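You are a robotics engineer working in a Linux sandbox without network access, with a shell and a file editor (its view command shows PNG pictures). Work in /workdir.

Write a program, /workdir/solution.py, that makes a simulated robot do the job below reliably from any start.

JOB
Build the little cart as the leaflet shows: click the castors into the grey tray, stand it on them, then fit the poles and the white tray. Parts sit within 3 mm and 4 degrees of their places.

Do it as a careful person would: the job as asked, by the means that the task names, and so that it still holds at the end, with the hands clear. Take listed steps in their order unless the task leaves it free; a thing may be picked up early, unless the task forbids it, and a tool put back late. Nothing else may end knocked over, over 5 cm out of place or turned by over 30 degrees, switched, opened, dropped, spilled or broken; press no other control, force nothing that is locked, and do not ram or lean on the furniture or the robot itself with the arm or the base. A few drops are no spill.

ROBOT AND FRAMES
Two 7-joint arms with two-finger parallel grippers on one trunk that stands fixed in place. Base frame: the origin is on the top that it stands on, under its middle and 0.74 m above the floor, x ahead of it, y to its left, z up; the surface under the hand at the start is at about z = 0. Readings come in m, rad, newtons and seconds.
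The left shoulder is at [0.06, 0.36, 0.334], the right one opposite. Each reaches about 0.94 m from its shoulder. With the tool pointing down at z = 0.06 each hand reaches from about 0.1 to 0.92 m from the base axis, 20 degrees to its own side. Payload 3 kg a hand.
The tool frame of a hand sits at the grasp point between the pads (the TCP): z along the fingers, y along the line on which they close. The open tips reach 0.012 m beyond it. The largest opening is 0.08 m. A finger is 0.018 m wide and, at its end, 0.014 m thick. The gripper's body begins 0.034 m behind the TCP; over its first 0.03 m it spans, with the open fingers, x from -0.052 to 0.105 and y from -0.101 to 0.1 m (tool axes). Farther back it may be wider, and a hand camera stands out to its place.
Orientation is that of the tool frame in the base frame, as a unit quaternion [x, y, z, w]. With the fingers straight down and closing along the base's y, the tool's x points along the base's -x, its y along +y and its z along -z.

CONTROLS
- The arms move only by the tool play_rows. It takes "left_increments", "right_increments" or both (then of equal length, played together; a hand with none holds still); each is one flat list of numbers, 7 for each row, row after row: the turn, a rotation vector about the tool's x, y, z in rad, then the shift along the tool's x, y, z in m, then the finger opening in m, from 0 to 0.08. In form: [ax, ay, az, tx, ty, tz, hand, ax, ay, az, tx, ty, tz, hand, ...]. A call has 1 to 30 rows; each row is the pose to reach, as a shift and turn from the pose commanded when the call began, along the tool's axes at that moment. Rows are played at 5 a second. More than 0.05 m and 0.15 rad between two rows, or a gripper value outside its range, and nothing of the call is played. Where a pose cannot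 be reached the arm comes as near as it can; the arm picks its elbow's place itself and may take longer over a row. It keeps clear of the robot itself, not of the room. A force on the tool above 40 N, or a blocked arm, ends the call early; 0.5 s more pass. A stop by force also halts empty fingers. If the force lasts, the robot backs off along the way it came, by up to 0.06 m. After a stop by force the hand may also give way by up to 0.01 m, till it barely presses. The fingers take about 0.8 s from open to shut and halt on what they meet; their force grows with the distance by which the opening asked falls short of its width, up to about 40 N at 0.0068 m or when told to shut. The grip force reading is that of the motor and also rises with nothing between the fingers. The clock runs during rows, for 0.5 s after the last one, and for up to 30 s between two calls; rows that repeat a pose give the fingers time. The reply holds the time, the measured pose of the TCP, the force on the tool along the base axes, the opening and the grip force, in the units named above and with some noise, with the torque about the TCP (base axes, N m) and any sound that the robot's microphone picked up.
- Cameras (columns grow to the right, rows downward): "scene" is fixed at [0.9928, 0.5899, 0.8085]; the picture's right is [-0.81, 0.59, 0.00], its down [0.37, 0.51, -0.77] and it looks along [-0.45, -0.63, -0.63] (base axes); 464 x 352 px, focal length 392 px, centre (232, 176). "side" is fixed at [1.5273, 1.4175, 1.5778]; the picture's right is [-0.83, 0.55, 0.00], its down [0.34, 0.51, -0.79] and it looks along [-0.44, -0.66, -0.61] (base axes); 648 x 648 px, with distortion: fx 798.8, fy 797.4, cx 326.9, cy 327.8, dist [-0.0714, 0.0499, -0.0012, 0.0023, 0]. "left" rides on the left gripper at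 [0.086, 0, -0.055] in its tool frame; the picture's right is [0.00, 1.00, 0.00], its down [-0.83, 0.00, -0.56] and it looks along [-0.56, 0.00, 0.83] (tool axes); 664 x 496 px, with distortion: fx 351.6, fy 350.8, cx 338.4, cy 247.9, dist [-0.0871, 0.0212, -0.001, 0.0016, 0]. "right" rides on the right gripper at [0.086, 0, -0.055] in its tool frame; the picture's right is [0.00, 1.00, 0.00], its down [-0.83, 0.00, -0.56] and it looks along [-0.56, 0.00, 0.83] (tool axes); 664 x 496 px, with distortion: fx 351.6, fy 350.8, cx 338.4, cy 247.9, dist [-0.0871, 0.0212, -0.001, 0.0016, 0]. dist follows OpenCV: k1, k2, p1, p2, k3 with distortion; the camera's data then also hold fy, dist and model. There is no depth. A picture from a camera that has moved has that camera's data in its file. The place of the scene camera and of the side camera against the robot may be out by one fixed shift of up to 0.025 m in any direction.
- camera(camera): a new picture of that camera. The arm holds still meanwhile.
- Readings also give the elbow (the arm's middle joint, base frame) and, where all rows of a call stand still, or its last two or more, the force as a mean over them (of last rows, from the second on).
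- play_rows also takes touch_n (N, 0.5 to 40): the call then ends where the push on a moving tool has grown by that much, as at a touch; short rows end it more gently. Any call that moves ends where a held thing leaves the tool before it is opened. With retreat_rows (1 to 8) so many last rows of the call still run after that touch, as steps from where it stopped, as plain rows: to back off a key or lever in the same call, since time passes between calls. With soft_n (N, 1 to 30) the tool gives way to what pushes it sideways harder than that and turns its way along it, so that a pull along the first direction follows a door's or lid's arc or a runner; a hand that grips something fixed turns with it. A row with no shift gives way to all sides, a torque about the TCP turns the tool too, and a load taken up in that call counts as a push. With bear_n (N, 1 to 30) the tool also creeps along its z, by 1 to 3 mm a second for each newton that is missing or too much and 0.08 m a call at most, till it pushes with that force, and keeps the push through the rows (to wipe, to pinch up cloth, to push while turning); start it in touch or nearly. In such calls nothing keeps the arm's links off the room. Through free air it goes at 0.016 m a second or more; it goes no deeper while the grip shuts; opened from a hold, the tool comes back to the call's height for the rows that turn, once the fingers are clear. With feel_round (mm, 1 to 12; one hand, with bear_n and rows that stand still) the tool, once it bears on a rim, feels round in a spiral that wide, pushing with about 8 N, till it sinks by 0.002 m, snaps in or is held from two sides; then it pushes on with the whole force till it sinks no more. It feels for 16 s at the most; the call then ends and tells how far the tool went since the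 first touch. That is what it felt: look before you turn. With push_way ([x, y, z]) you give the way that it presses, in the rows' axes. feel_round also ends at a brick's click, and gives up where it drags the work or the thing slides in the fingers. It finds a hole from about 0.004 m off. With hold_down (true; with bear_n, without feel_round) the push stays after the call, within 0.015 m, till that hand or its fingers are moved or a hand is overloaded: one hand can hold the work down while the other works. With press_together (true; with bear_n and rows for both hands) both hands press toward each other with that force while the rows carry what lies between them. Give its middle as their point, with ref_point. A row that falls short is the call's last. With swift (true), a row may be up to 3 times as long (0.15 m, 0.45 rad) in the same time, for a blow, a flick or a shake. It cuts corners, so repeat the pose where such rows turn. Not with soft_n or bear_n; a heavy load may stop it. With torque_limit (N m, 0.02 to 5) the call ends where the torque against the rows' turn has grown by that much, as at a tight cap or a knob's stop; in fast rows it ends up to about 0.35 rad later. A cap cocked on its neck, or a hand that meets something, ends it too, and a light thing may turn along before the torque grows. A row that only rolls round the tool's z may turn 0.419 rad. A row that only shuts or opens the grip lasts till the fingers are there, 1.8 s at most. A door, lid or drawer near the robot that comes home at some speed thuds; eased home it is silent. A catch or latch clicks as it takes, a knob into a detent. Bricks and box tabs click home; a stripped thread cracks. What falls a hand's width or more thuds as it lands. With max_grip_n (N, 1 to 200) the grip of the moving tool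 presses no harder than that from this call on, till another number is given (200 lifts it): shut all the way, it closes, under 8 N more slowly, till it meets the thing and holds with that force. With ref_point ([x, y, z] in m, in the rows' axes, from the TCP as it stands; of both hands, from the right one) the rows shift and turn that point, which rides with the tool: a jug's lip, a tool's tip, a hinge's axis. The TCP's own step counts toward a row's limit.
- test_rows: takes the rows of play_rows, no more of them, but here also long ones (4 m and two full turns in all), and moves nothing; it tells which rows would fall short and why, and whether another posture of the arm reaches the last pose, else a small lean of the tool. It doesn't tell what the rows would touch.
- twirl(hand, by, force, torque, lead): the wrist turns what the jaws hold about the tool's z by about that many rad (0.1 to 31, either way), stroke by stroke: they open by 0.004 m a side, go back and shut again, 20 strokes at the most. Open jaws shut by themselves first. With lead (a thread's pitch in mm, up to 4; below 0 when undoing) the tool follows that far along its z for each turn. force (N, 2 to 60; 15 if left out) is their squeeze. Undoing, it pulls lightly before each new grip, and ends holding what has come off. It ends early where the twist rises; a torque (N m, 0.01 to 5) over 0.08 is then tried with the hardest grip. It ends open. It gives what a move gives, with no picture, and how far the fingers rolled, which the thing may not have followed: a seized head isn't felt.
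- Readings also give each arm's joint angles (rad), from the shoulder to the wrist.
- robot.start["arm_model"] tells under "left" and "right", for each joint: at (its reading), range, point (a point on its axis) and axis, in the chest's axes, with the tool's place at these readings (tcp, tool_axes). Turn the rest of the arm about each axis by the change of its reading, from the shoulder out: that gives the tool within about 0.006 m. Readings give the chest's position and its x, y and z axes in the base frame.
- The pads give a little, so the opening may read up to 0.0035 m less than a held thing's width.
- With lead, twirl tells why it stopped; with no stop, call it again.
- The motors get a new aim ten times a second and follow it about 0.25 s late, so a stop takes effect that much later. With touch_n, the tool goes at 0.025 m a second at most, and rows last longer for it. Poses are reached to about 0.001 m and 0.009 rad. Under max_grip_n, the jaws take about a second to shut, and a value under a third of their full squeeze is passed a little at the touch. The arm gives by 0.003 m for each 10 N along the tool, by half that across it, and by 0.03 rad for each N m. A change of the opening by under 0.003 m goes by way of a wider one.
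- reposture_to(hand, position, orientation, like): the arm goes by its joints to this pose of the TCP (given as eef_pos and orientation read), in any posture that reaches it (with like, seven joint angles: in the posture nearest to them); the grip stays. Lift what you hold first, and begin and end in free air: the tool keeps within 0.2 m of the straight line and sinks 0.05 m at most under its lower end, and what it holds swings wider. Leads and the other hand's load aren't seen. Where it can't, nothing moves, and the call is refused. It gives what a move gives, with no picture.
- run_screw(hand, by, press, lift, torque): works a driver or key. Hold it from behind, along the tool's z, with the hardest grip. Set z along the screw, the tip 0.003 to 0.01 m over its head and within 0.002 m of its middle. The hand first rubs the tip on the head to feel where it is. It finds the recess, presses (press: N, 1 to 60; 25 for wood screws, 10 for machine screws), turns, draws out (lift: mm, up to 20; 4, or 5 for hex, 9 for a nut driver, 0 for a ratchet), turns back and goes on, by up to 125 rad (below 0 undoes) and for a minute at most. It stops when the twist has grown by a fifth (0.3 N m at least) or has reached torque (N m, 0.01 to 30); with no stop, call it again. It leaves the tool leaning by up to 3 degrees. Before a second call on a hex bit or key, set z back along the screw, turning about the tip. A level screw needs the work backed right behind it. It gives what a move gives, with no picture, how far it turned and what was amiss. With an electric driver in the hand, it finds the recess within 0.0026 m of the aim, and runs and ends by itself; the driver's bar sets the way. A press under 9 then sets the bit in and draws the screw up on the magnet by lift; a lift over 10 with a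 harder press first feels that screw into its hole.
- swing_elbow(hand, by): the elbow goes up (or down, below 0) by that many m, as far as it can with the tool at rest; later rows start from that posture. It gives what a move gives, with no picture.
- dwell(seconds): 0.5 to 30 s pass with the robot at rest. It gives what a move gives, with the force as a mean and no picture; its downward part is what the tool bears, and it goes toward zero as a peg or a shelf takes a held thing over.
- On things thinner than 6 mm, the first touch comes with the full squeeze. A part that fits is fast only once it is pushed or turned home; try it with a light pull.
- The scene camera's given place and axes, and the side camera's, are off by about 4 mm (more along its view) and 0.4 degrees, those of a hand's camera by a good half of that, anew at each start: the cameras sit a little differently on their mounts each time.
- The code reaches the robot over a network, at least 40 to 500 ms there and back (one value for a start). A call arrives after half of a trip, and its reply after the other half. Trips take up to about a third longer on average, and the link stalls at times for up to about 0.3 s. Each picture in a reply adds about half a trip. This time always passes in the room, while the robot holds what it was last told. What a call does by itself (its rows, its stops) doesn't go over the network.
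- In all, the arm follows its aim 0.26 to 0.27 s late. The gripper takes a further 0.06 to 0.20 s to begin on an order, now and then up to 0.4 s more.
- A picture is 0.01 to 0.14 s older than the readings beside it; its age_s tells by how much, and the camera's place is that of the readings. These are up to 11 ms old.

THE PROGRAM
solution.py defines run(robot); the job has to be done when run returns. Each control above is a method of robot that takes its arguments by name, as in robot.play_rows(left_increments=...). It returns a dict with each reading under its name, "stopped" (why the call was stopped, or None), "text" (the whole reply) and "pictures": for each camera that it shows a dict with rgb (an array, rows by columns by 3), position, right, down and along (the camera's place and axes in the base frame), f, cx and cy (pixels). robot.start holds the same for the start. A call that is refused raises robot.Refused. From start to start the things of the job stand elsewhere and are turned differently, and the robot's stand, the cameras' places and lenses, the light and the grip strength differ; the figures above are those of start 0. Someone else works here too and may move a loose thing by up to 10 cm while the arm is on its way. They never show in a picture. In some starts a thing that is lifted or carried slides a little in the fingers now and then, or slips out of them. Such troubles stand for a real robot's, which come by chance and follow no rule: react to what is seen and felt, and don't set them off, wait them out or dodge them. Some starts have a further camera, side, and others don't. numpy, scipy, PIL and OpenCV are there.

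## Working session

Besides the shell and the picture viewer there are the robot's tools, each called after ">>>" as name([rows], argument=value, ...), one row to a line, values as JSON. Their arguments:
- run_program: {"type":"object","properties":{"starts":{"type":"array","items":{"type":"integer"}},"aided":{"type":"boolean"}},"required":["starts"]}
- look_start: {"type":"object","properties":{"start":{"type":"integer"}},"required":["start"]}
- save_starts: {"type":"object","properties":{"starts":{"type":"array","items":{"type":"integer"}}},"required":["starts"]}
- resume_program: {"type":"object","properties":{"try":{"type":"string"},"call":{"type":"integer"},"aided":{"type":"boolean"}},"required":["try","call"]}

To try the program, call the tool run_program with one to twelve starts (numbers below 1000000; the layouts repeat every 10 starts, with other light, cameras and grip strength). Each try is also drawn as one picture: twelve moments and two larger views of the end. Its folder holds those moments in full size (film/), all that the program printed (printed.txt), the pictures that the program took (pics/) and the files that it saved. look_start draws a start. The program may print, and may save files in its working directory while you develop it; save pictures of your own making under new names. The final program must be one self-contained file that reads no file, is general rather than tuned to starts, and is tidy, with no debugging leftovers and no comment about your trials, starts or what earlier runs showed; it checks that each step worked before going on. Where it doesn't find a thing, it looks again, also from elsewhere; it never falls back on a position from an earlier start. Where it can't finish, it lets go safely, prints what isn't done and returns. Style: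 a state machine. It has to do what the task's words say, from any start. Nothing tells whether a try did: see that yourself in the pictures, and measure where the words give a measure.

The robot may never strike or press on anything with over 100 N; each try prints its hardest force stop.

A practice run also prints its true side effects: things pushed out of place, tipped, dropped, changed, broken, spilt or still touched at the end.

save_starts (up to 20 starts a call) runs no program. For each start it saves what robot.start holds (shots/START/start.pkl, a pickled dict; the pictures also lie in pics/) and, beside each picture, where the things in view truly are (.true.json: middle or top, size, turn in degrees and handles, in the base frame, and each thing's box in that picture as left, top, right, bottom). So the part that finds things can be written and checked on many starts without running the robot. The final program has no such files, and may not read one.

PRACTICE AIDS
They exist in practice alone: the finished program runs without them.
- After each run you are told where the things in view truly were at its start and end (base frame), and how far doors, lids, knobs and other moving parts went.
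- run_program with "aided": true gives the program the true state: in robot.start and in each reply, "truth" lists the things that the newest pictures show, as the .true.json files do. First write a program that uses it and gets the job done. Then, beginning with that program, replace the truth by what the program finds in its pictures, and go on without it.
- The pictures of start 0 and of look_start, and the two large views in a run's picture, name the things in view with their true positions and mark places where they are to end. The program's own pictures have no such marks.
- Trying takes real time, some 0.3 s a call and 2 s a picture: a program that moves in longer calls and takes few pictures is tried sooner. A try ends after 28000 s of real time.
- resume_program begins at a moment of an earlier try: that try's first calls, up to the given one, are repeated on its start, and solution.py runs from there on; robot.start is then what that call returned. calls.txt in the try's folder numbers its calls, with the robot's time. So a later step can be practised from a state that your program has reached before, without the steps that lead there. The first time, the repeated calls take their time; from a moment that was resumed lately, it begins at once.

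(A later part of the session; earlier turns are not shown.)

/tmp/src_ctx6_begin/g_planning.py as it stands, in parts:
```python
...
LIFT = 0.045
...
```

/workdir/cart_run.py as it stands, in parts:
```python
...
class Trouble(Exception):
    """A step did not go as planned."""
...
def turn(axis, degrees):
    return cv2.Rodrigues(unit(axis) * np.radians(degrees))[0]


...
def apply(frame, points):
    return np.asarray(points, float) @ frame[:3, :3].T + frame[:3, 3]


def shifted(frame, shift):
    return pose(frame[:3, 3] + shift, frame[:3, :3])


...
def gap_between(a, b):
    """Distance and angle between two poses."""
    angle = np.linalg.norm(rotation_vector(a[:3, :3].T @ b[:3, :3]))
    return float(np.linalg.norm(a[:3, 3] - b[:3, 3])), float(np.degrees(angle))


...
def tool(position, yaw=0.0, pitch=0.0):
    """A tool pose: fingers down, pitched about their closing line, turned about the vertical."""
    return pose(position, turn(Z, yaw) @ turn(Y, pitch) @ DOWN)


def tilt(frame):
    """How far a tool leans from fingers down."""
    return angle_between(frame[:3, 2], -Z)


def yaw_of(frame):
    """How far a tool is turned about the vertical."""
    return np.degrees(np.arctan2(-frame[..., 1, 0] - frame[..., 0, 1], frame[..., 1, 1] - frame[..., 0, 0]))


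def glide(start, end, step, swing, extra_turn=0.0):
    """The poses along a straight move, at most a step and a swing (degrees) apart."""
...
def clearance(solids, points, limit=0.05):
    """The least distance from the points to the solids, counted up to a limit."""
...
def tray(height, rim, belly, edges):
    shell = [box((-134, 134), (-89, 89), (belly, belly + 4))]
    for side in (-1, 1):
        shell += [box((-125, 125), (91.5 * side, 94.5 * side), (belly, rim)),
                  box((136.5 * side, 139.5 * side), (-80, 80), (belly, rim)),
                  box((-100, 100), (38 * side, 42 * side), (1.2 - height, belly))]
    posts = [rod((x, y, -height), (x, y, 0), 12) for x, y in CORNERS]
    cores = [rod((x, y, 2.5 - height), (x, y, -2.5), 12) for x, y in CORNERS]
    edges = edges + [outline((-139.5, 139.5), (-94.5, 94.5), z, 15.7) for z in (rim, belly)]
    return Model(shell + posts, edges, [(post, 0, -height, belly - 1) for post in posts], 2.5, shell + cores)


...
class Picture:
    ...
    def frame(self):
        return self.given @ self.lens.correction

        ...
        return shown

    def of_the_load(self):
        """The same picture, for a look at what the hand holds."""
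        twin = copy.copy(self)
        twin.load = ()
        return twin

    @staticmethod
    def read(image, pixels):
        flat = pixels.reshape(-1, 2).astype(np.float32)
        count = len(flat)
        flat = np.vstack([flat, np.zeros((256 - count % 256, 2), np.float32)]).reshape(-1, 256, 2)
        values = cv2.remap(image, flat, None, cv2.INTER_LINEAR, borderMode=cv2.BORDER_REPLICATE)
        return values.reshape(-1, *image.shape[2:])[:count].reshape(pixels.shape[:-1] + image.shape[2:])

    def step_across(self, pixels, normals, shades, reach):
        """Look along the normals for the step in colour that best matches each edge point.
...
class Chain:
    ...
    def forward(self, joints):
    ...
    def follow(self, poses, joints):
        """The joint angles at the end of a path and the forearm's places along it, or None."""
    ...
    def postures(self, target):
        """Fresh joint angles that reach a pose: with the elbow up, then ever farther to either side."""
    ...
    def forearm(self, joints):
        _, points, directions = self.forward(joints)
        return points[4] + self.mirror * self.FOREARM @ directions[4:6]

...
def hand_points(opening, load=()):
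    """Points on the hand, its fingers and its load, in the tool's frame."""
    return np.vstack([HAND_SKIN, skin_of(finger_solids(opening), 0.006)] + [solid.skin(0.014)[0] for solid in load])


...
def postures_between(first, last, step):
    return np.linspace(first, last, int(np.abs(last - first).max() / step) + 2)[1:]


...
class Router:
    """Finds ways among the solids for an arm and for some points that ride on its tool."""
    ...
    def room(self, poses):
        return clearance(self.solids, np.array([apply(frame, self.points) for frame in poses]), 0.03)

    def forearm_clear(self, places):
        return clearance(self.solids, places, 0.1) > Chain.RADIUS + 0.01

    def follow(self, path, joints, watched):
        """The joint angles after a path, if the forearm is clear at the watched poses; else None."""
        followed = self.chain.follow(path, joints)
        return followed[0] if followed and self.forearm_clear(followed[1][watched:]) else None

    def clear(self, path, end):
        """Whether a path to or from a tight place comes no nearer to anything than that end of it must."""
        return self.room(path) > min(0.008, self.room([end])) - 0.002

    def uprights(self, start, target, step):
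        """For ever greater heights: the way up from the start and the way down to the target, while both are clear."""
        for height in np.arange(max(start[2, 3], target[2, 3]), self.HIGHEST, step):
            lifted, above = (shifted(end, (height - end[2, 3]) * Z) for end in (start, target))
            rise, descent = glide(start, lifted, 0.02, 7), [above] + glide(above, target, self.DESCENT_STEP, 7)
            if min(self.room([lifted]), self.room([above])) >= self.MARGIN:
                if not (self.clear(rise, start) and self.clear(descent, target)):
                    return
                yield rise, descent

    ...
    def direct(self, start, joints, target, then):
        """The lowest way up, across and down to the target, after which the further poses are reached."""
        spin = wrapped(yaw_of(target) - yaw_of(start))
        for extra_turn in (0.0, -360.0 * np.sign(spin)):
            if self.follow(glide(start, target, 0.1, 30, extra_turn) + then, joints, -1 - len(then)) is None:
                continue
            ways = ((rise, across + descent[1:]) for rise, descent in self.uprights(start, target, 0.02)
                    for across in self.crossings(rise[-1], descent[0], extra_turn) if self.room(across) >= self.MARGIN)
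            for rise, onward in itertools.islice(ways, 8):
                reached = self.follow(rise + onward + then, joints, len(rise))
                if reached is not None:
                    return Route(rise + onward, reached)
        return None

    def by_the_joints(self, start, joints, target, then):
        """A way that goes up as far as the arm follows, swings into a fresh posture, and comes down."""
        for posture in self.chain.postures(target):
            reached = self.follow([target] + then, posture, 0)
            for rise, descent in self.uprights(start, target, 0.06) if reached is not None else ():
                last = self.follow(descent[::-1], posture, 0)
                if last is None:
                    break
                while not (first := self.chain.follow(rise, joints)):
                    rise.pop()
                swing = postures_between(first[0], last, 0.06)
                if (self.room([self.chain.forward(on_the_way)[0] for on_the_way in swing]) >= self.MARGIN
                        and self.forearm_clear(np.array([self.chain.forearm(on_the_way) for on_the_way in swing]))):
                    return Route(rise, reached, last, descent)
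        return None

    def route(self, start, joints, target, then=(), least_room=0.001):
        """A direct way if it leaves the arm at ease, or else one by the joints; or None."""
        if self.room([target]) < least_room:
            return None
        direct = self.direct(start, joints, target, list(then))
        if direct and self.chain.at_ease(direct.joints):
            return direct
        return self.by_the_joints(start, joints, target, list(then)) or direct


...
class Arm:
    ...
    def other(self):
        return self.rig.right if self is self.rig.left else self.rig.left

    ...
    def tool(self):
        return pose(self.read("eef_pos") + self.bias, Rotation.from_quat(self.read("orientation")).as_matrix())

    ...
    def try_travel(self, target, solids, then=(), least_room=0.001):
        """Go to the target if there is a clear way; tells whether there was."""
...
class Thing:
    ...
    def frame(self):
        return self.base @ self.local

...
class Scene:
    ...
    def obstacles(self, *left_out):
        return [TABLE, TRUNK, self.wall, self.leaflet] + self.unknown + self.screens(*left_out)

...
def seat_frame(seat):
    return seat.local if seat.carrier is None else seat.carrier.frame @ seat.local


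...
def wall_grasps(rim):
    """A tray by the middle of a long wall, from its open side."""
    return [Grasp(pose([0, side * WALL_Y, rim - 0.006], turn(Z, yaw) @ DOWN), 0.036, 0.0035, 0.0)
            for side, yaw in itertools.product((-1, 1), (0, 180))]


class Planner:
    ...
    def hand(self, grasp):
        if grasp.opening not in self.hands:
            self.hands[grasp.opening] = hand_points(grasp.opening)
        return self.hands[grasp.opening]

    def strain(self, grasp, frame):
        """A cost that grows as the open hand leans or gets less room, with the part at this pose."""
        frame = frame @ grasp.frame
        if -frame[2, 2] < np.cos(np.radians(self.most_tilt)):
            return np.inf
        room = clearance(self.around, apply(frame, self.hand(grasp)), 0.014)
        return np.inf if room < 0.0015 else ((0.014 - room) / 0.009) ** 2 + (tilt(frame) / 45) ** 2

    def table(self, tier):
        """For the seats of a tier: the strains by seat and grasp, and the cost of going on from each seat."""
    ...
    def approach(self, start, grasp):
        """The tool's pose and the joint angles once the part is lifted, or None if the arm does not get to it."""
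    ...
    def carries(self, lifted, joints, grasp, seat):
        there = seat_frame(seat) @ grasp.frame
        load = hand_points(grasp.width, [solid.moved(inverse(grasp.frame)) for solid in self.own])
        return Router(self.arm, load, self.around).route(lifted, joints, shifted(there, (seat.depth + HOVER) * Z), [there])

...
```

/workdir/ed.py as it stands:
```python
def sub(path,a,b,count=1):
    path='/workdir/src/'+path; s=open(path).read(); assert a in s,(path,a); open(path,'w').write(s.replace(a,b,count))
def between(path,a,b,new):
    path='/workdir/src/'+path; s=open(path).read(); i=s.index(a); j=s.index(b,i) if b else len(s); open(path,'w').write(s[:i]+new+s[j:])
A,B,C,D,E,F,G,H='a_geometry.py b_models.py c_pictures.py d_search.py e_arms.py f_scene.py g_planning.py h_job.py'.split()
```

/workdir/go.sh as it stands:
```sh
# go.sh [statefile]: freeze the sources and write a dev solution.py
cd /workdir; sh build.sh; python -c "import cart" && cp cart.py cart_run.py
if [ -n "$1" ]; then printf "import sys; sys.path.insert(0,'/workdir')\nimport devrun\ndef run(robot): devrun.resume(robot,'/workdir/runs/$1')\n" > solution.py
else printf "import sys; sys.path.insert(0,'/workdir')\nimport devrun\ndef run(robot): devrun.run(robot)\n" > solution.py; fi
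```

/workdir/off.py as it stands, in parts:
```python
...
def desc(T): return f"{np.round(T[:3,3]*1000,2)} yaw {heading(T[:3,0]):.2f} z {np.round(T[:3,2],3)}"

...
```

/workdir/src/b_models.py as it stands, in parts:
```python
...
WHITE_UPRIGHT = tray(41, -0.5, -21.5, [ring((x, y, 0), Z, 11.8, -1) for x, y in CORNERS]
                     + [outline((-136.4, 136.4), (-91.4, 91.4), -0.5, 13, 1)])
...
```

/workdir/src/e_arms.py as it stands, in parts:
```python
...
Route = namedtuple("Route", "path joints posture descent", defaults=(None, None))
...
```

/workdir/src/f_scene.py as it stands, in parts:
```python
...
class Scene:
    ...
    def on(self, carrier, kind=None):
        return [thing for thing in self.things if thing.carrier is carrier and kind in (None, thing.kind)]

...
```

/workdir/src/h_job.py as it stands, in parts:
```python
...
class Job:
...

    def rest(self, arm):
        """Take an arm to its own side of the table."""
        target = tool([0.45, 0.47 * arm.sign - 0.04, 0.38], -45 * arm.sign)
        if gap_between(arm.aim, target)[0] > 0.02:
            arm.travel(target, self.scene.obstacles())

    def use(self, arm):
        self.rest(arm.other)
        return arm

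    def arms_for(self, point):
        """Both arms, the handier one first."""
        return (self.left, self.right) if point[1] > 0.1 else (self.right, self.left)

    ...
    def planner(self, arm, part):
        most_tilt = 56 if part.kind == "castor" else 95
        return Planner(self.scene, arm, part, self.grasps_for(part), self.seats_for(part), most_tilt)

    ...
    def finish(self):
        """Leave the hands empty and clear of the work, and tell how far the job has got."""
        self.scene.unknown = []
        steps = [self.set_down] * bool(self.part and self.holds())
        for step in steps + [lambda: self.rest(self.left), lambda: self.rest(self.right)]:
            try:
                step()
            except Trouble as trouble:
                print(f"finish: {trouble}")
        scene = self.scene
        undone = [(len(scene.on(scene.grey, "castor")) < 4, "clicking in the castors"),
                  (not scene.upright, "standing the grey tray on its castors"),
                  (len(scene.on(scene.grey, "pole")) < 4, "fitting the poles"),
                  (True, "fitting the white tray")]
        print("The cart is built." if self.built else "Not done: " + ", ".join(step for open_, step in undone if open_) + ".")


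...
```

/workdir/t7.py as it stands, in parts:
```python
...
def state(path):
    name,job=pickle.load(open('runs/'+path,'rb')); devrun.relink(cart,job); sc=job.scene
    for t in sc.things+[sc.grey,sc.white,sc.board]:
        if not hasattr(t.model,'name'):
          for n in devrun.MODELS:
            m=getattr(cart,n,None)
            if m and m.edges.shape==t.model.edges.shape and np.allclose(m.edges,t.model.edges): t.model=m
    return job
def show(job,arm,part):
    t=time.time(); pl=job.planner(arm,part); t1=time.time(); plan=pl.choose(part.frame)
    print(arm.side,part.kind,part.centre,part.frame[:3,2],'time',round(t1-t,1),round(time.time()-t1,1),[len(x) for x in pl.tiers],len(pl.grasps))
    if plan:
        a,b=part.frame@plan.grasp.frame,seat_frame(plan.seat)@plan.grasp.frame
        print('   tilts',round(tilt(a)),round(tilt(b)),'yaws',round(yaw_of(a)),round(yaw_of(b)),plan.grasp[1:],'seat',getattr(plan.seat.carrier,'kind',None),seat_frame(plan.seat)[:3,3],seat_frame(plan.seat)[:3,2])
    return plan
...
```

```bash
cd /workdir; cut -c1-190 runs/022_start2/trace.txt | grep -v "fit \(board\|white\)" | sed -n 1,150p
```

```text
== survey call 0 pic 0 t 0 real 0 cpu 1
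    fit grey tray pic3 [0.77] moved 0.6 0.0 -> [483.72 -58.24   4.69] yaw 84.59 z [-0.001  -0.0014 -1.    ]
    things boa@-[ 510. -400.   -0.] pol@bo pol@bo pol@bo pol@bo cas@bo cas@bo cas@bo cas@bo whi@-[568. 244.  44.] gre@-[484. -58.   5.]
== calibrate_cameras call 9 pic 4 t 19 real 43 cpu 18
calibrated 0.9415654918111664
calibrated 0.9530511788042337
    fit grey tray pic13 [0.79] moved 0.7 0.1 -> [483.33 -57.89   0.63] yaw 84.47 z [-0.0007 -0.0015 -1.    ]
    things boa@-[ 510. -403.    1.] whi@-[567. 243.  41.] gre@-[483. -58.   1.] pol@bo pol@bo pol@bo pol@bo cas@bo cas@bo cas@bo cas@bo
== fetch_castor call 30 pic 14 t 90 real 133 cpu 29
plan right castor [ 0.6166 -0.3628  0.052 ] tilts 0.7224278941632762 0.09575857889030445 [ 0.3839 -0.1717  0.0694]
    fit castor pic14 [0.79] moved 1.5 0.5 -> [ 615.31 -363.     52.66] yaw -0.13 z [-0.0023 -0.0051 -1.    ]
    fit castor pic15 [0.92] moved 1.0 0.5 -> [ 616.06 -362.94   52.05] yaw 0.21 z [-0.002   0.0024 -1.    ]
== place call 39 pic 16 t 124 real 173 cpu 30
    hold 1 0.84 [ 0.6 -0.2 -0.3] 0.6
    fit grey tray pic16 [0.84] moved 0.7 0.0 -> [483.03 -58.45   0.8 ] yaw 84.48 z [-0.0008 -0.0015 -1.    ]
  miss [-0.2  0.5 17.4]
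  [44] play_ r 136.0 {'touch_n': 10.0} stopped in row 11 (right hand): the force on the tool changed by as mu [0.3845, -0.1723, 0.0703] F [-0.6, -1.2, 0.6] [-0.05, -0.05, -0.02] g 0.0355 ['h
  high -0.6 True [-0.6 -1.2  0.6]
== fetch_castor call 46 pic 17 t 139 real 202 cpu 31
plan right castor [ 0.6149 -0.4426  0.0521] tilts 0.5576254413758477 0.09590467376873696 [0.4073 0.0726 0.0692]
    fit castor pic17 [0.81] moved 1.2 1.1 -> [ 614.83 -443.06   53.13] yaw 0.26 z [ 0.0099  0.0048 -0.9999]
    fit castor pic18 [0.9] moved 1.0 0.4 -> [ 615.58 -442.72   52.49] yaw 0.27 z [ 0.0036  0.0067 -1.    ]
== place call 54 pic 19 t 158 real 228 cpu 32
    hold 1 0.87 [-0.1 -0.2 -0.7] 0.5
    fit grey tray pic19 [0.82] moved 0.5 0.1 -> [483.17 -58.86   0.97] yaw 84.35 z [-0.001  -0.0012 -1.    ]
  miss [ 1.3  0.2 18.2]
  [59] play_ r 171.3 {'touch_n': 10.0}  [0.4074, 0.0729, 0.0638] F [-1.7, -1.8, 6.5] [0.07, -0.13, -0.02] g 0.0357 ['heard: snap']
  high 0.4 True [-1.7 -1.8  6.5]
== fetch_castor call 61 pic 20 t 175 real 259 cpu 32
plan right castor [ 0.5349 -0.3632  0.0522] tilts 10.008232027189523 10.049793962160713 [ 0.5388 -0.1879  0.0696]
    fit castor pic20 [0.84] moved 1.6 0.4 -> [ 535.17 -363.05   53.78] yaw 0.12 z [-0.0039 -0.013  -0.9999]
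    fit castor pic21 [0.85] moved 1.6 1.0 -> [ 534.34 -362.74   52.49] yaw 0.37 z [ 0.0125 -0.0092 -0.9999]
== place call 70 pic 22 t 198 real 291 cpu 33
    hold 1 0.86 [-0.8  0.1 -0.5] 1.2
    fit grey tray pic22 [0.82] moved 1.7 0.0 -> [481.61 -58.2    1.29] yaw 84.38 z [-0.0007 -0.0013 -1.    ]
  miss [ 0.5 -1.4 16.9]
  [75] play_ r 209.1 {'touch_n': 10.0}  [0.5394, -0.1876, 0.0707] F [-1.6, -0.3, 9.0] [-0.01, 0.06, 0.16] g 0.0357 ['heard: snap']
  high -0.1 True [-1.6 -0.3  9. ]
== fetch_castor call 77 pic 23 t 213 real 321 cpu 34
plan right castor [ 0.5351 -0.4428  0.0522] tilts 10.067577496306875 10.031467433727004 [0.5614 0.0576 0.0696]
    fit castor pic23 [0.92] moved 1.8 0.9 -> [ 535.27 -442.96   53.99] yaw 0.37 z [ 0.0007 -0.0084 -1.    ]
    fit castor pic24 [0.85] moved 1.3 1.0 -> [ 534.78 -442.82   52.74] yaw 0.46 z [ 0.0185 -0.0073 -0.9998]
== place call 85 pic 25 t 231 real 347 cpu 35
    hold 1 0.91 [-1.1 -0.1  0. ] 1.0
    fit grey tray pic25 [0.8] moved 2.1 0.1 -> [483.66 -58.53   1.8 ] yaw 84.51 z [-0.0004 -0.0013 -1.    ]
  miss [-0.   0.1 16.8]
  [90] play_ r 244.3 {'touch_n': 10.0}  [0.565, 0.0574, 0.0717] F [-1.5, -1.0, 6.1] [-0.06, 0.08, 0.0] g 0.0356 ['heard: snap']
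  high -0.0 True [-1.5 -1.   6.1]
== fetch_grey_tray call 92 pic 26 t 248 real 380 cpu 36
    fit grey tray pic26 [0.9] moved 1.1 0.2 -> [484.46 -57.82   1.55] yaw 84.27 z [-0.0003 -0.0014 -1.    ]
plan right grey tray [ 0.4845 -0.0578  0.0015] tilts 0.08205576712683417 90.00000000009003 [0.48 0.04 0.27]
    fit grey tray pic27 [0.94] moved 0.6 0.1 -> [484.45 -57.25   1.45] yaw 84.34 z [-0.0002 -0.0016 -1.    ]
    fit grey tray pic28 [0.89] moved 1.4 0.0 -> [484.71 -55.91   1.6 ] yaw 84.35 z [-0.0005 -0.0017 -1.    ]
== hand_over call 102 pic 29 t 271 real 418 cpu 36
    hold 1 0.72 [ 1.8 -0.1  2.7] 0.8
    hold 4 0.72 [ 1.8 -0.1  2.7] 0.7
    hold 36 0.72 [ 1.7 -0.1  2.7] 0.8
    hold 1 0.79 [ 0.7 -0.3 -1.8] 0.8
    hold 4 0.79 [ 0.7 -0.3 -1.8] 0.8
== place call 111 pic 31 t 302 real 514 cpu 43
new seat [ 0.48  -0.07   0.089]
    hold 1 0.88 [-0.7 -0.7  0.3] 0.6
  miss [0.4 1.  4.5]
  [124] play_ l 335.6 {'touch_n': 3.0} stopped in row 6 (left hand): the force on the tool changed by as much [0.5729, -0.0699, 0.0768] F [-1.0, -0.5, 0.4] [0.01, -0.2, 0.01] g 0.0039 
  high 0.6 False [-1.  -0.5  0.4]
== fetch_pole call 126 pic 33 t 340 real 606 cpu 44
fetch_pole: the left arm has no clear way
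== recover call 126 pic 33 t 340 real 606 cpu 44
== survey call 126 pic 33 t 340 real 606 cpu 44
    fit grey tray pic36 [0.78] moved 1.5 0.3 -> [480.48 -68.65  89.33] yaw -90.28 z [0.0003 0.0005 1.    ]
    things boa@-[ 510. -403.    1.] whi@-[567. 244.  40.] gre@-[480. -69.  89.] cas@gr cas@gr cas@gr cas@gr pol@bo pol@bo pol@bo pol@bo
== fetch_pole call 136 pic 37 t 366 real 640 cpu 48
plan right pole [ 0.4651 -0.363   0.1001] tilts 0.31702843307123285 0.03309731460668974 [ 0.4019 -0.1912  0.1554]
    fit pole pic37 [0.84] moved 0.8 0.9 -> [ 465.47 -363.04   99.4 ] yaw 0.14 z [0.011  0.001  0.9999]
    fit pole pic38 [0.8] moved 1.4 0.5 -> [ 466.11 -363.23   98.2 ] yaw 0.14 z [0.0199 0.0026 0.9998]
== place call 144 pic 39 t 392 real 670 cpu 53
    hold 1 0.94 [-1.8 -0.3 -0.5] 0.2
    fit grey tray pic39 [0.86] moved 1.1 0.1 -> [479.73 -68.8   90.18] yaw -90.16 z [0.0004 0.     1.    ]
  miss [-1.3  0.2 28.6]
  [149] play_ r 403.0 {'touch_n': 6.0} stopped in row 16 (right hand): the force on the tool changed by as mu [0.3987, -0.1912, 0.2226] F [0.1, -0.2, 0.8] [-0.04, 0.04, 0.0] g 0.0147 
  high -1.3 False [ 0.1 -0.2  0.8]
== fetch_pole call 151 pic 40 t 406 real 693 cpu 54
plan right pole [ 0.4656 -0.4432  0.1002] tilts 0.16401064606107185 0.02403588014093601 [0.4021 0.0544 0.1562]
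    fit pole pic40 [0.85] moved 0.6 0.5 -> [ 465.77 -443.1    99.56] yaw 0.14 z [0.0062 0.0025 1.    ]
    fit pole pic41 [0.83] moved 1.7 0.7 -> [ 466.56 -443.25   98.09] yaw 0.14 z [0.0174 0.0007 0.9998]
== place call 159 pic 42 t 427 real 724 cpu 60
    hold 1 0.92 [-0.8 -0.3 -0.2] 0.2
    fit grey tray pic42 [0.85] moved 0.5 0.4 -> [479.36 -68.51  90.25] yaw -90.53 z [0.0004 0.0001 1.    ]
  miss [-0.5 -1.1 28.2]
  [164] play_ r 441.2 {'touch_n': 6.0} stopped in row 16 (right hand): the force on the tool changed by as mu [0.4009, 0.0549, 0.2229] F [0.6, 0.3, -0.4] [-0.02, -0.02, -0.01] g 0.015 
  high -1.6 False [ 0.6  0.3 -0.4]
== fetch_pole call 166 pic 43 t 444 real 756 cpu 60
plan right pole [ 0.3955 -0.3633  0.1005] tilts 0.14011595408024602 0.025933985121577213 [ 0.5563 -0.1922  0.1562]
    fit pole pic43 [0.74] moved 0.6 0.1 -> [ 395.62 -363.21   99.87] yaw 0.14 z [0.0023 0.0032 1.    ]
    fit pole pic44 [0.83] moved 1.4 0.6 -> [ 396.6  -362.98   98.84] yaw 0.14 z [0.0136 0.0021 0.9999]
== place call 174 pic 45 t 465 real 781 cpu 64
    hold 1 0.97 [-1.4  0.  -0.5] 0.5
    fit grey tray pic45 [0.71] moved 0.6 0.1 -> [479.02 -68.98  90.48] yaw -90.66 z [0.0004 0.     1.    ]
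  miss [-0.2  0.  28.4]
  [179] play_ r 476.2 {'touch_n': 6.0} stopped in row 16 (right hand): the force on the tool changed by as mu [0.5535, -0.1929, 0.223] F [0.8, -0.3, -0.1] [0.03, -0.01, -0.01] g 0.015 
  high -1.2 False [ 0.8 -0.3 -0.1]
== fetch_pole call 181 pic 46 t 480 real 805 cpu 64
plan right pole [ 0.3954 -0.4434  0.1002] tilts 0.19580950423228802 0.020244544846214404 [0.5584 0.0531 0.1564]
    fit pole pic46 [0.75] moved 0.6 0.4 -> [ 395.72 -443.06   99.77] yaw 0.14 z [0.0033 0.0036 1.    ]
    fit pole pic47 [0.84] moved 1.6 0.7 -> [ 396.61 -443.13   98.45] yaw 0.14 z [0.0149 0.0009 0.9999]
== place call 189 pic 48 t 497 real 827 cpu 66
    hold 1 0.91 [-1.4 -0.  -0.6] 0.6
    fit grey tray pic48 [0.9] moved 0.2 0.0 -> [479.21 -68.94  90.44] yaw -90.67 z [ 0.0003 -0.0001  1.    ]
  miss [-1.   0.  30.5]
  high -0.9 False [ 0.2 -1.6  3.2]
== fetch_white_tray call 196 pic 49 t 514 real 856 cpu 67
fetch_white_tray: there is no way to take a white tray
== recover call 197 pic 49 t 520 real 862 cpu 67
== survey call 197 pic 49 t 520 real 862 cpu 67
    fit grey tray pic52 [0.71] moved 1.2 0.2 -> [478.97 -68.16  89.58] yaw -90.49 z [ 0.0002 -0.0001  1.    ]
    things boa@-[ 510. -403.    1.] whi@-[568. 244.  41.] gre@-[479. -68.  90.] cas@gr cas@gr cas@gr cas@gr pol@gr pol@gr pol@gr pol@gr
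== fetch_white_tray call 206 pic 53 t 539 real 887 cpu 69
fetch_white_tray: there is no way to take a white tray
== recover call 207 pic 53 t 544 real 892 cpu 69
== survey call 207 pic 53 t 544 real 892 cpu 69
    fit grey tray pic56 [0.76] moved 0.6 0.0 -> [478.64 -68.32  89.05] yaw -90.51 z [ 0.0003 -0.0003  1.    ]
    things boa@-[ 510. -403.    0.] whi@-[568. 244.  41.] gre@-[479. -68.  89.] cas@gr cas@gr cas@gr cas@gr pol@gr pol@gr pol@gr pol@gr str@-[ 136. -358.   20.]
== fetch_white_tray call 216 pic 57 t 562 real 916 cpu 71
fetch_white_tray: there is no way to take a white tray
== recover call 217 pic 57 t 568 real 920 cpu 71
== survey call 217 pic 57 t 568 real 921 cpu 71
    fit grey tray pic58 [0.69, 0.68] moved 0.3 0.0 -> [478.92 -68.41  89.2 ] yaw -90.54 z [ 0.0001 -0.0007  1.    ]
    things boa@-[ 510. -403.    1.] whi@-[568. 244.  41.] gre@-[479. -68.  89.] cas@gr cas@gr cas@gr cas@gr pol@gr pol@gr pol@gr pol@gr str@-[ 136. -358.   20.] str@-[ 296. -150.   20.]
== fetch_white_tray call 222 pic 59 t 579 real 935 cpu 73
fetch_white_tray: there is no way to take a white tray
== recover call 223 pic 59 t 584 real 939 cpu 73
== survey call 223 pic 59 t 584 real 939 cpu 73
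    fit grey tray pic62 [0.76] moved 0.3 0.0 -> [478.68 -68.46  88.99] yaw -90.51 z [ 0.0002 -0.0002  1.    ]
    things boa@-[ 510. -403.    1.] whi@-[568. 244.  40.] gre@-[479. -68.  89.] cas@gr cas@gr cas@gr cas@gr pol@gr pol@gr pol@gr pol@gr str@-[ 118. -363.   20.] str@-[120. 340.  20.]
== fetch_white_tray call 232 pic 63 t 603 real 966 cpu 75
fetch_white_tray: there is no way to take a white tray
== finish call 233 pic 63 t 610 real 970 cpu 75
Not done: fitting the white tray.
```

View /workdir/runs/022_start2/film.png

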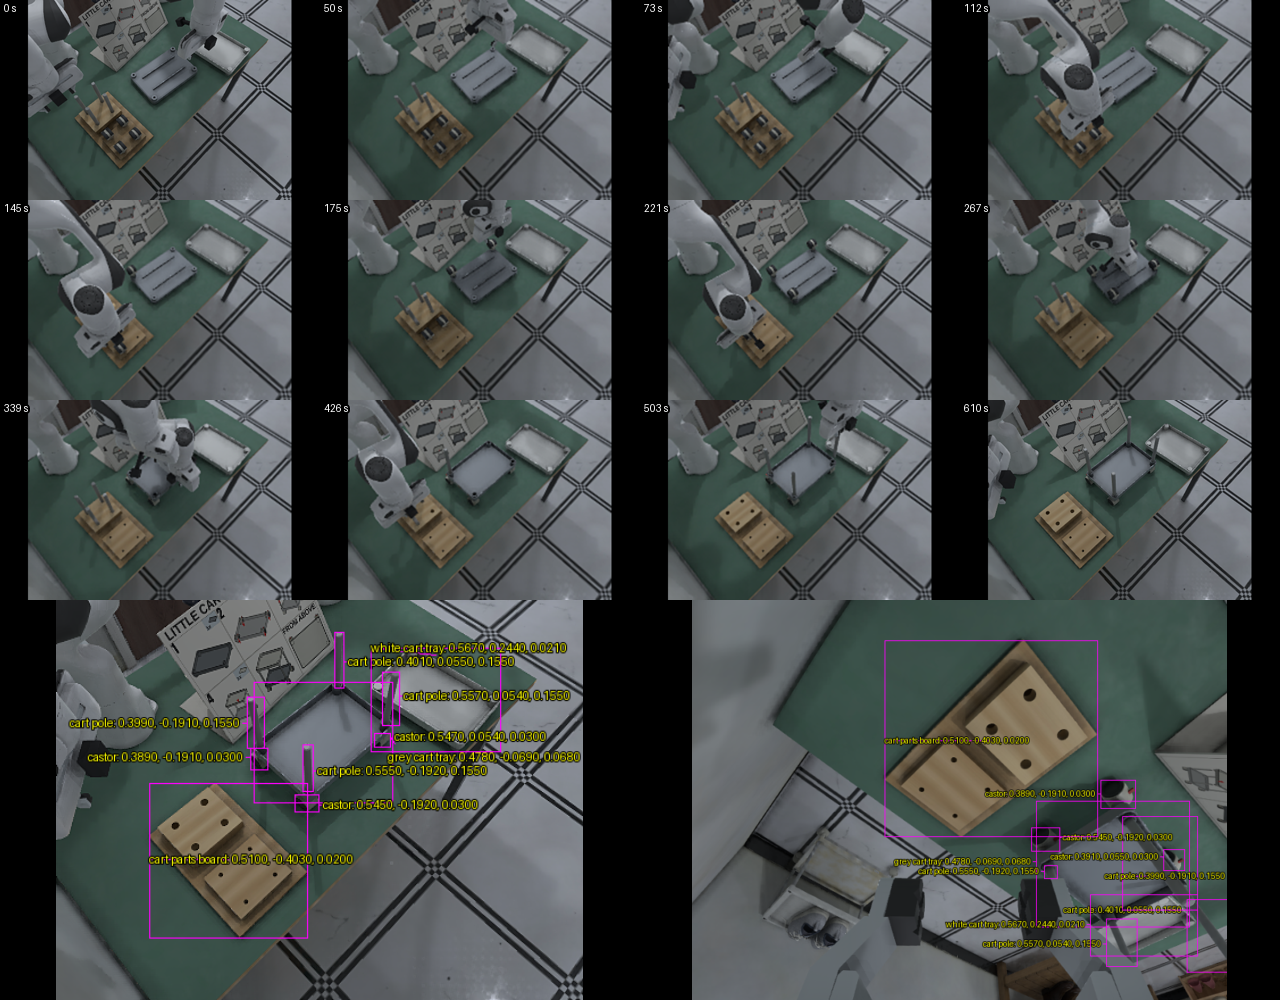

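```bash
cd /workdir && cat > t21.py <<'EOF'
from t7 import *
job=state('022_start2/state196.pkl'); sc=job.scene
job2=state('022_start2/state197.pkl')
for j in (job2,):
  sc=j.scene
  for arm in (j.left,j.right):
    pl=j.planner(arm,sc.white); print(arm.side,len(pl.grasps),[pl.strain(g,sc.white.frame) for g in pl.grasps],pl.table(0))
    for g in pl.grasps:
        for s in pl.tiers[0]:
            T=seat_frame(s)@g.frame; print([ (k,round(clearance([o],apply(T,pl.hand(g)),0.02),4)) for k,o in enumerate(pl.around) if clearance([o],apply(T,pl.hand(g)),0.02)<0.01], end=' ')
            a=pl.approach(sc.white.frame,g); print(bool(a), a and bool(pl.carries(*a,g,s)))
job=state('022_start2/state126.pkl'); arm=job.left; job.scene.unknown=[]
R=Router(arm,hand_points(max(arm.opening,arm.width),arm.load),job.scene.obstacles())
T=tool([0.45, 0.47 * arm.sign - 0.04, 0.38], -45 * arm.sign)
print(desc(arm.aim),arm.joints,R.room([T]),R.room([arm.aim]),[ (r[-1][2,3]) for r,d in R.uprights(arm.aim,T,0.06)])
print(R.direct(arm.aim,arm.joints,T,[]),R.by_the_joints(arm.aim,arm.joints,T,[]))
print(desc(job.right.aim),job.right.joints)
EOF
python t21.py; grep -n "stray\|plan\|things" runs/022_start3/trace.txt | cut -c1-200 | head -20
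```

```text
left 0 [] (array([], shape=(2, 0), dtype=float64), array([0., 0.]))
right 0 [] (array([], shape=(2, 0), dtype=float64), array([0., 0.]))
[573.33 -69.55 136.57] yaw 89.75 z [-0.009 -0.001 -1.   ] [ 0.648  0.6    0.054  1.73  -0.031  0.819 -0.864] 0.03 0.024780066142772457 []
None None
[ 534.16 -187.59  316.65] yaw -64.98 z [-0.073  0.156 -0.985] [ 0.236 -0.099  0.059  2.225  0.202  1.045 -1.819]
5:    things boa@-[ 512. -404.    1.] pol@bo pol@bo pol@bo pol@bo cas@bo cas@bo whi@-[531. 266.  42.] gre@-[489. -86.  -1.] str@-[ 333. -360.   20.] str@-[ 545. -615.   20.]
12:    things boa@-[ 510. -402.    1.] whi@-[531. 264.  41.] gre@-[489. -86.   1.] pol@bo pol@bo pol@bo pol@bo cas@bo cas@bo str@-[ 329. -359.   20.] str@-[ 543. -612.   20.]
14:plan right castor [ 0.6156 -0.4425  0.0518] tilts 0.19452549695810817 0.07995963766374917 [0.4011 0.0366 0.0692]
24:plan right castor [ 0.535  -0.4425  0.0517] tilts 9.514748679954948 9.931427102255624 [ 0.4014 -0.2099  0.0694]
34:stray [ 0.5432 -0.6119  0.0205] [ 0.5421 -0.6093  0.0196] [ 0.5534 -0.8287  0.0837] 0.8200338529982232
35:stray [ 0.3294 -0.3593  0.0205] [ 0.3343 -0.3589  0.0221] [-0.698   0.1009 -0.709 ] 0.8295995299909694
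36:plan right castor [ 0.5421 -0.6093  0.0196] tilts 24.804369320870773 24.000000000413387 [ 0.58   -0.55    0.0225]
46:plan right castor [ 0.58   -0.55    0.0225] tilts 54.00000000020927 40.067392590286865 [0.5559 0.037  0.0697]
62:    things boa@-[ 510. -403.    0.] whi@-[531. 264.  41.] gre@-[487. -87.   1.] cas@gr cas@gr cas@gr pol@bo pol@bo pol@bo pol@bo str@-[ 330. -359.   20.]
64:stray [ 0.3299 -0.3595  0.0205] [ 0.3346 -0.3587  0.0224] [-0.7051  0.0991 -0.7022] 0.8062043755832942
71:    things boa@-[ 510. -403.    0.] whi@-[531. 264.  41.] gre@-[487. -86.   1.] cas@gr cas@gr cas@gr pol@bo pol@bo pol@bo pol@bo str@-[ 331. -357.   20.]
73:stray [ 0.3311 -0.3572  0.0205] [ 0.3342 -0.3588  0.0221] [-0.7006  0.0944 -0.7072] 0.823670087733585
80:    things boa@-[ 510. -403.    1.] whi@-[531. 264.  41.] gre@-[487. -87.   1.] cas@gr cas@gr cas@gr pol@bo pol@bo pol@bo pol@bo str@-[ 329. -354.   20.]
82:stray [ 0.3287 -0.354   0.0205] [ 0.3345 -0.3587  0.0227] [-0.701   0.0964 -0.7066] 0.8034100479535071
89:    things boa@-[ 510. -402.    1.] whi@-[531. 264.  41.] gre@-[487. -86.   1.] cas@gr cas@gr cas@gr pol@bo pol@bo pol@bo pol@bo str@-[ 118. -362.   20.] str@-[120. 340.  20.] str@-[ 331. -358.   2
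91:stray [ 0.3312 -0.3576  0.0205] [ 0.3344 -0.3589  0.0223] [-0.6988  0.0892 -0.7097] 0.8060696687879509
```

```bash
cd /workdir && cat t9.py; grep -n -i "white" exp_full.py | head; ls runs/022_start3; grep -n "== " runs/022_start3/trace.txt | head -20
```

```text
from t7 import *
cal=pickle.load(open('v/cal.pkl','rb'))
class Fake:
    def __init__(s,start): s.start=start
def put_arm(job,arm,T):
    q=arm.chain.follow(glide(arm.aim,T,0.03,7),arm.joints)[0]
    job.rig.reading=dict(job.rig.reading); r=job.rig.reading
    r[arm.side+'_eef_pos']=T[:3,3]; r[arm.side+'_orientation']=Rotation.from_matrix(T[:3,:3]).as_quat(); r[arm.side+'_joint angles']=q; arm.aim=T
def make(s):
    path=f'v/job{s}.pkl'
    pics,l=load(f'008_start{s}',cal[s][0])
    st=pickle.load(open(f'shots/{s}/start.pkl','rb')); st.pop('pictures')
    job=Job(Fake(st)); S=[p for p in pics if p.tag=='survey']
    for h in l: l[h].learn_colours([p for p in S if p.hand==h])
    job.scene.update(S); C=[p for p in pics if p.tag=='castor']
    for stray in job.scene.on(None,'stray'):
        if not C or stray.centre[0]<0.26: job.scene.things.remove(stray); continue
        k=min(range(0,len(C),2),key=lambda k:np.linalg.norm(C[k].project(stray.centre)-C[k].centre))
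        f,sh=locate_castor(stray.centre,C[k:k+2],job.scene.screens(stray)); stray.kind,stray.model='castor',CASTOR; stray.put(f,None)
    for arm in (job.left,job.right): put_arm(job,arm,tool([0.45, 0.47 * arm.sign - 0.04, 0.38], -45 * arm.sign))
    job.rig.robot=None
    pickle.dump(('x',job),open(path,'wb'))
if __name__=='__main__':
  for s in map(int,sys.argv[1:]):
    if not os.path.exists(f'v/job{s}.pkl'): make(s)
    job=state(f'../v/job{s}.pkl'); print('start',s)
    for part in job.scene.on(job.scene.board,'castor')+job.scene.on(None,'castor'):
        for k in range(3):
            plan=show(job,job.right,part)
            if not plan: break
            part.put(seat_frame(plan.seat),plan.seat.carrier)
            if plan.seat.carrier is job.scene.grey: break
11:    room=[box((-500,1500),(-1500,1500),(-100,0)),box((-500,1500),(-900,-700),(0,2000)),Solid(pose([0.28,-0.03,0],turn(Y,-25))@pose([-0.05,0,0.15]),[0.05,0.25,0.15])]+BOARD.at(B)+[s for p in poles for s in POLE.at(p)]+WHITE_UPRIGHT.at(W)
__pycache__
calls.txt
cart_used.py
film
film.png
log.pks
pics
printed.txt
solution.py
state0.pkl
state102.pkl
state109.pkl
state115.pkl
state124.pkl
state130.pkl
state139.pkl
state145.pkl
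state150.pkl
state156.pkl
state165.pkl
state179.pkl
state31.pkl
state40.pkl
state47.pkl
state56.pkl
state63.pkl
state79.pkl
state9.pkl
state93.pkl
trace.txt
1:== survey call 0 pic 0 t 0 real 0 cpu 1
6:== calibrate_cameras call 9 pic 4 t 16 real 39 cpu 17
13:== fetch_castor call 31 pic 14 t 79 real 120 cpu 25
17:== place call 40 pic 16 t 108 real 153 cpu 26
23:== fetch_castor call 47 pic 17 t 122 real 182 cpu 27
27:== place call 56 pic 19 t 144 real 211 cpu 28
33:== fetch_castor call 63 pic 20 t 158 real 239 cpu 29
39:== place call 79 pic 26 t 228 real 358 cpu 70
45:== fetch_castor call 93 pic 27 t 266 real 436 cpu 77
49:== place call 102 pic 29 t 296 real 478 cpu 87
55:== fetch_castor call 109 pic 30 t 311 real 510 cpu 87
57:== recover call 115 pic 30 t 331 real 548 cpu 107
58:== survey call 115 pic 30 t 331 real 548 cpu 107
63:== fetch_castor call 124 pic 34 t 357 real 580 cpu 110
66:== recover call 130 pic 36 t 388 real 629 cpu 130
67:== survey call 130 pic 36 t 388 real 629 cpu 130
72:== fetch_castor call 139 pic 40 t 411 real 657 cpu 134
75:== recover call 145 pic 42 t 442 real 705 cpu 155
76:== survey call 145 pic 42 t 442 real 705 cpu 155
81:== fetch_castor call 150 pic 44 t 460 real 725 cpu 157
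```

```bash
cd /workdir && cat > t22.py <<'EOF'
from t7 import *
job=state('022_start3/state115.pkl'); sc=job.scene; sc.unknown=[]
part=sc.on(None,'castor')[0]; print(desc(part.frame), part.frame[:3,1]); print(sc.leaflet.frame[:3,3],sc.leaflet.half,sc.leaflet.bounds)
for arm in (job.right,job.left):
    pl=job.planner(arm,part); st=np.array([pl.strain(g,part.frame) for g in pl.grasps]); ok=np.flatnonzero(np.isfinite(st)); print(arm.side,len(ok))
    for k in ok:
        g=pl.grasps[k]; T=part.frame@g.frame
        R=Router(arm,pl.hand(g),pl.around); above=shifted(T,LIFT*Z)
        ps=list(arm.chain.postures(above)); fo=[round(clearance(R.solids,arm.chain.forearm(q),0.1),3) for q in ps]; dn=[arm.chain.follow([above,T],q) for q in ps]
        print(' ',k,g[1:],round(st[k],2),'tilt',round(tilt(T)),'yaw',round(float(yaw_of(T))),T[:3,2].round(2),'room',round(R.room([above]),4),fo,[d and round(clearance(R.solids,d[1],0.1),3) for d in dn],len(list(R.uprights(arm.aim,above,0.06))),bool(pl.approach(part.frame,g)))
EOF
python t22.py
```

```text
[ 334.28 -358.87   22.1 ] yaw 171.01 z [-0.698  0.101 -0.709] [ 0.1498  0.9887 -0.0067]
[ 0.1141 -0.0698  0.0964] [0.1    0.2283 0.15  ] [[-0.0427 -0.301  -0.0813]
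 [ 0.2709  0.1614  0.2741]]
right 7
  57 (0.056, 0.036, 0.3) 0.75 tilt 25 yaw -9 [ 0.42 -0.07 -0.91] room 0.0225 [np.float64(0.064)] [np.float64(0.038)] 4 False
  58 (0.044, 0.036, 1.0) 0.35 tilt 25 yaw -9 [ 0.42 -0.07 -0.91] room 0.0222 [np.float64(0.064)] [np.float64(0.037)] 4 False
  65 (0.056, 0.036, 0.3) 0.81 tilt 15 yaw -9 [ 0.26 -0.05 -0.97] room 0.0127 [0.1] [np.float64(0.088)] 4 False
  66 (0.044, 0.036, 1.0) 0.23 tilt 15 yaw -9 [ 0.26 -0.05 -0.97] room 0.0137 [0.1] [np.float64(0.08)] 4 False
  72 (0.056, 0.036, 0.0) 1.38 tilt 5 yaw -9 [ 0.09 -0.02 -1.  ] room 0.0035 [0.1, 0.1, 0.1] [np.float64(0.056), 0.1, np.float64(0.086)] 4 False
  73 (0.056, 0.036, 0.3) 1.24 tilt 5 yaw -9 [ 0.09 -0.02 -1.  ] room 0.0041 [0.1, 0.1] [0.1, np.float64(0.092)] 4 False
  74 (0.044, 0.036, 1.0) 1.16 tilt 5 yaw -9 [ 0.09 -0.02 -1.  ] room 0.0044 [] [] 4 False
left 7
  57 (0.056, 0.036, 0.3) 0.75 tilt 25 yaw -9 [ 0.42 -0.07 -0.91] room 0.0225 [np.float64(0.01), np.float64(0.028), np.float64(-0.016), np.float64(0.035), np.float64(-0.047)] [np.float64(-0.006), np.float64(0.011), np.float64(-0.036), np.float64(0.02), np.float64(-0.073)] 0 False
  58 (0.044, 0.036, 1.0) 0.35 tilt 25 yaw -9 [ 0.42 -0.07 -0.91] room 0.0222 [np.float64(0.01), np.float64(0.028), np.float64(-0.015), np.float64(0.036), np.float64(-0.048)] [np.float64(-0.006), np.float64(0.012), np.float64(-0.038), np.float64(0.02), np.float64(-0.07)] 0 False
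  65 (0.056, 0.036, 0.3) 0.81 tilt 15 yaw -9 [ 0.26 -0.05 -0.97] room 0.0127 [np.float64(0.033), np.float64(0.048), np.float64(-0.008), np.float64(0.056), np.float64(-0.028)] [np.float64(0.015), np.float64(0.03), np.float64(-0.011), np.float64(0.039), np.float64(-0.046)] 0 False
  66 (0.044, 0.036, 1.0) 0.23 tilt 15 yaw -9 [ 0.26 -0.05 -0.97] room 0.0137 [np.float64(0.034), np.float64(0.049), np.float64(-0.004), np.float64(0.057), np.float64(-0.025)] [np.float64(0.016), np.float64(0.031), np.float64(-0.012), np.float64(0.04), np.float64(-0.047)] 0 False
  72 (0.056, 0.036, 0.0) 1.38 tilt 5 yaw -9 [ 0.09 -0.02 -1.  ] room 0.0035 [np.float64(0.061), np.float64(0.073), np.float64(0.012), np.float64(0.079), np.float64(-0.021)] [np.float64(0.043), np.float64(0.054), np.float64(-0.009), np.float64(0.061), np.float64(-0.032)] 0 False
  73 (0.056, 0.036, 0.3) 1.24 tilt 5 yaw -9 [ 0.09 -0.02 -1.  ] room 0.0041 [np.float64(0.063), np.float64(0.075), np.float64(0.011), np.float64(0.082), np.float64(-0.023)] [np.float64(0.045), np.float64(0.056), np.float64(-0.005), np.float64(0.063), np.float64(-0.027)] 0 False
  74 (0.044, 0.036, 1.0) 1.16 tilt 5 yaw -9 [ 0.09 -0.02 -1.  ] room 0.0044 [np.float64(0.065), np.float64(0.076), np.float64(0.01), np.float64(0.083), np.float64(-0.023)] [np.float64(0.046), np.float64(0.057), np.float64(-0.002), np.float64(0.064), np.float64(-0.024)] 0 False
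```

```bash
cd /workdir && cat > e6.py <<'EOF'
from ed import *
between(E,'    def by_the_joints(self','    def route(self','''    def way_up(self, end, joints, height):
        """A clear path that the arm can follow up to a height, if need be aside first, and the joint angles there."""
        for aside in [0 * X] + [turn(Z, yaw) @ X * far for far in (0.08, 0.16) for yaw in range(0, 360, 45)]:
            porch = shifted(end, aside)
            path = glide(end, porch, 0.015, 7) + glide(porch, shifted(porch, (height - end[2, 3]) * Z), self.DESCENT_STEP, 7)
            if self.room(path[-1:]) >= self.MARGIN and self.clear(path[::2], end):
                reached = self.follow(path[::-2][::-1], joints, 0)
                if reached is not None:
                    return path, reached
        return None

    def by_the_joints(self, start, joints, target, then):
        """A way that goes up if it can, swings into a fresh posture, and comes down."""
        arrivals = [(posture, reached) for posture in self.chain.postures(target)
                    if (reached := self.follow([target] + then, posture, 0)) is not None]
        for height in np.arange(max(start[2, 3], target[2, 3]), self.HIGHEST, 0.1) if arrivals else ():
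            rise, first = self.way_up(start, joints, height) or ([], joints)
            for posture, reached in arrivals[:3]:
                ascent, last = self.way_up(target, posture, height) or ([target], posture)
                swing = postures_between(first, last, 0.06)
                if (self.forearm_clear(np.array([self.chain.forearm(on_the_way) for on_the_way in swing]))
                        and self.room([self.chain.forward(on_the_way)[0] for on_the_way in swing]) >= self.MARGIN):
                    return Route(rise, reached, last, ascent[::-1] + [target])
        return None

''')
between(E,'    def uprights(self','    @staticmethod\n    def crossings','''    def uprights(self, start, target):
        """For ever greater heights: the way up from the start and the way down to the target, while both are clear."""
        for height in np.arange(max(start[2, 3], target[2, 3]), self.HIGHEST, 0.02):
            lifted, above = (shifted(end, (height - end[2, 3]) * Z) for end in (start, target))
            rise, descent = glide(start, lifted, 0.02, 7), [above] + glide(above, target, self.DESCENT_STEP, 7)
            if self.room([lifted, above]) >= self.MARGIN:
                if not (self.clear(rise, start) and self.clear(descent, target)):
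                    return
                yield rise, descent

''')
sub(E,'self.uprights(start, target, 0.02)','self.uprights(start, target)')
sub(B,'(belly, belly + 4))]','(belly, belly + 3))]')
sub(G,'rim - 0.006]','rim - 0.005]')
between(H,'    def rest(self, arm):','    def arms_for','''    def rest(self, arm):
        """Take an arm to its own side of the table; tells whether there was a way."""
        target = tool([0.45, 0.47 * arm.sign - 0.04, 0.38], -45 * arm.sign)
        return gap_between(arm.aim, target)[0] < 0.02 or arm.try_travel(target, self.scene.obstacles())

    def use(self, arm):
        """Get the other arm out of the way of this one."""
        if not (self.rest(arm.other) or self.rest(arm) and self.rest(arm.other)):
            raise Trouble(f"the {arm.other.side} arm has no clear way to its side")
        return arm

''')
sub(H,'[lambda: self.rest(self.left), lambda: self.rest(self.right)]','[lambda: self.rest(self.use(self.right))]')
EOF
python e6.py; cat > t23.py <<'EOF'
from t7 import *
job=state('022_start3/state115.pkl'); sc=job.scene; sc.unknown=[]
part=sc.on(None,'castor')[0]
plan=show(job,job.right,part)
pl=job.planner(job.right,part); g=plan.grasp; T=part.frame@g.frame; arm=job.right
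for h in (0.14,LIFT):
    t=time.time(); r=Router(arm,pl.hand(g),pl.around).route(arm.aim,arm.joints,shifted(T,h*Z),[T] if h==LIFT else []); print(h,time.time()-t,r and (len(r.path),r.joints,r.posture,r.descent and r.descent[0][:3,3]))
job=state('022_start2/state197.pkl'); sc=job.scene
for t in (sc.white,): t.model=WHITE_UPRIGHT
show(job,job.left,sc.white); show(job,job.right,sc.white)
EOF
python t23.py
```

```text
right castor [ 0.3343 -0.3589  0.0221] [-0.698   0.1009 -0.709 ] time 0.2 1.5 [1, 48, 112] 274
   tilts 5 50 yaws -9 -179 (0.056, 0.036, 0.0) seat grey tray [ 0.5579 -0.2085  0.0694] [ 0.0011  0.0006 -1.    ]
0.14 0.1499614715576172 None
0.045 0.6495368480682373 (2, array([ 1.8521, -0.5176, -2.2805,  2.8315, -1.9305,  0.3853,  1.5758]), array([ 1.3474, -1.0128, -0.5928,  2.6369, -0.5845,  1.4225,  1.2326]), array([ 0.3347, -0.199 ,  0.3799]))
left white tray [0.5673 0.2437 0.0405] [ 0.0004 -0.0008  1.    ] time 0.0 0.0 [2] 4
right white tray [0.5673 0.2437 0.0405] [ 0.0004 -0.0008  1.    ] time 0.0 0.0 [2] 4
```

```bash
cd /workdir && cat > t21.py <<'EOF'
from t7 import *
j=state('022_start2/state197.pkl')
sc=j.scene; sc.white.model=WHITE_UPRIGHT; print(sc.unknown)
sc.unknown=[]
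for arm in (j.left,j.right):
    pl=j.planner(arm,sc.white); print(arm.side,len(pl.grasps),[pl.strain(g,sc.white.frame) for g in pl.grasps],pl.table(0))
    for g in pl.grasps:
        for s in pl.tiers[0]:
            T=seat_frame(s)@g.frame; print([ (k,round(clearance([o],apply(T,pl.hand(g)),0.02),4)) for k,o in enumerate(pl.around) if clearance([o],apply(T,pl.hand(g)),0.02)<0.01], end=' ')
            a=pl.approach(sc.white.frame,g); print(bool(a), a and bool(pl.carries(*a,g,s)))
    show(j,arm,sc.white)
EOF
python t21.py
```

```text
[<cart.Solid object at 0x7f7f5dd86690>]
left 4 [inf, inf, 1.1918891075107854e-06, 1.1918891075107854e-06] (array([[0., 0., 0., 0.],
       [0., 0., 0., 0.]]), array([0., 0.]))
[] False None
[] False None
[] False None
[] False None
[] True True
[] True True
[] True True
[] True True
left white tray [0.5673 0.2437 0.0405] [ 0.0004 -0.0008  1.    ] time 0.0 0.4 [2] 4
   tilts 0 0 yaws 4 89 (0.036, 0.0035, 0.0) seat grey tray [ 0.4793 -0.0689  0.2674] [ 0.0003 -0.0001  1.    ]
right 4 [inf, inf, 1.1918891075107854e-06, 1.1918891075107854e-06] (array([[0., 0., 0., 0.],
       [0., 0., 0., 0.]]), array([0., 0.]))
[] False None
[] False None
[] False None
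[] False None
[] False None
[] False None
[] False None
[] False None
right white tray [0.5673 0.2437 0.0405] [ 0.0004 -0.0008  1.    ] time 0.0 0.2 [2] 4
```

```bash
cd /workdir && cat > e7.py <<'EOF'
from ed import *
between(E,'    def by_the_joints(self','    def route(self','''    def by_the_joints(self, start, joints, target, then):
        """A way that goes up if it can, swings into a fresh posture, and comes down."""
        arrivals = [posture for posture in self.chain.postures(target) if self.follow([target] + then, posture, 0) is not None]
        for height in np.arange(max(start[2, 3], target[2, 3]), self.HIGHEST, 0.1) if arrivals else ():
            rise, first = self.way_up(start, joints, height) or ([], joints)
            for arrival in arrivals[:3]:
                ascent, last = self.way_up(target, arrival, height) or ([target], arrival)
                descent, swing = ascent[::-1] + [target], postures_between(first, last, 0.06)
                reached = self.follow(descent[::2] + [target] + then, last, 0)
                if (reached is not None and self.forearm_clear(np.array([self.chain.forearm(posture) for posture in swing]))
                        and self.room([self.chain.forward(posture)[0] for posture in swing]) >= self.MARGIN):
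                    return Route(rise, reached, last, descent)
        return None

''')
EOF
python e7.py; python t23.py | head -4; sh go.sh 022_start2/state196.pkl
```

```text
right castor [ 0.3343 -0.3589  0.0221] [-0.698   0.1009 -0.709 ] time 0.1 10.7 [1, 48, 112] 274Traceback (most recent call last):
  File "/workdir/t23.py", line 5, in <module>
    pl=job.planner(job.right,part); g=plan.grasp; T=part.frame@g.frame; arm=job.right
                                      ^^^^^^^^^^
AttributeError: 'NoneType' object has no attribute 'grasp'
```

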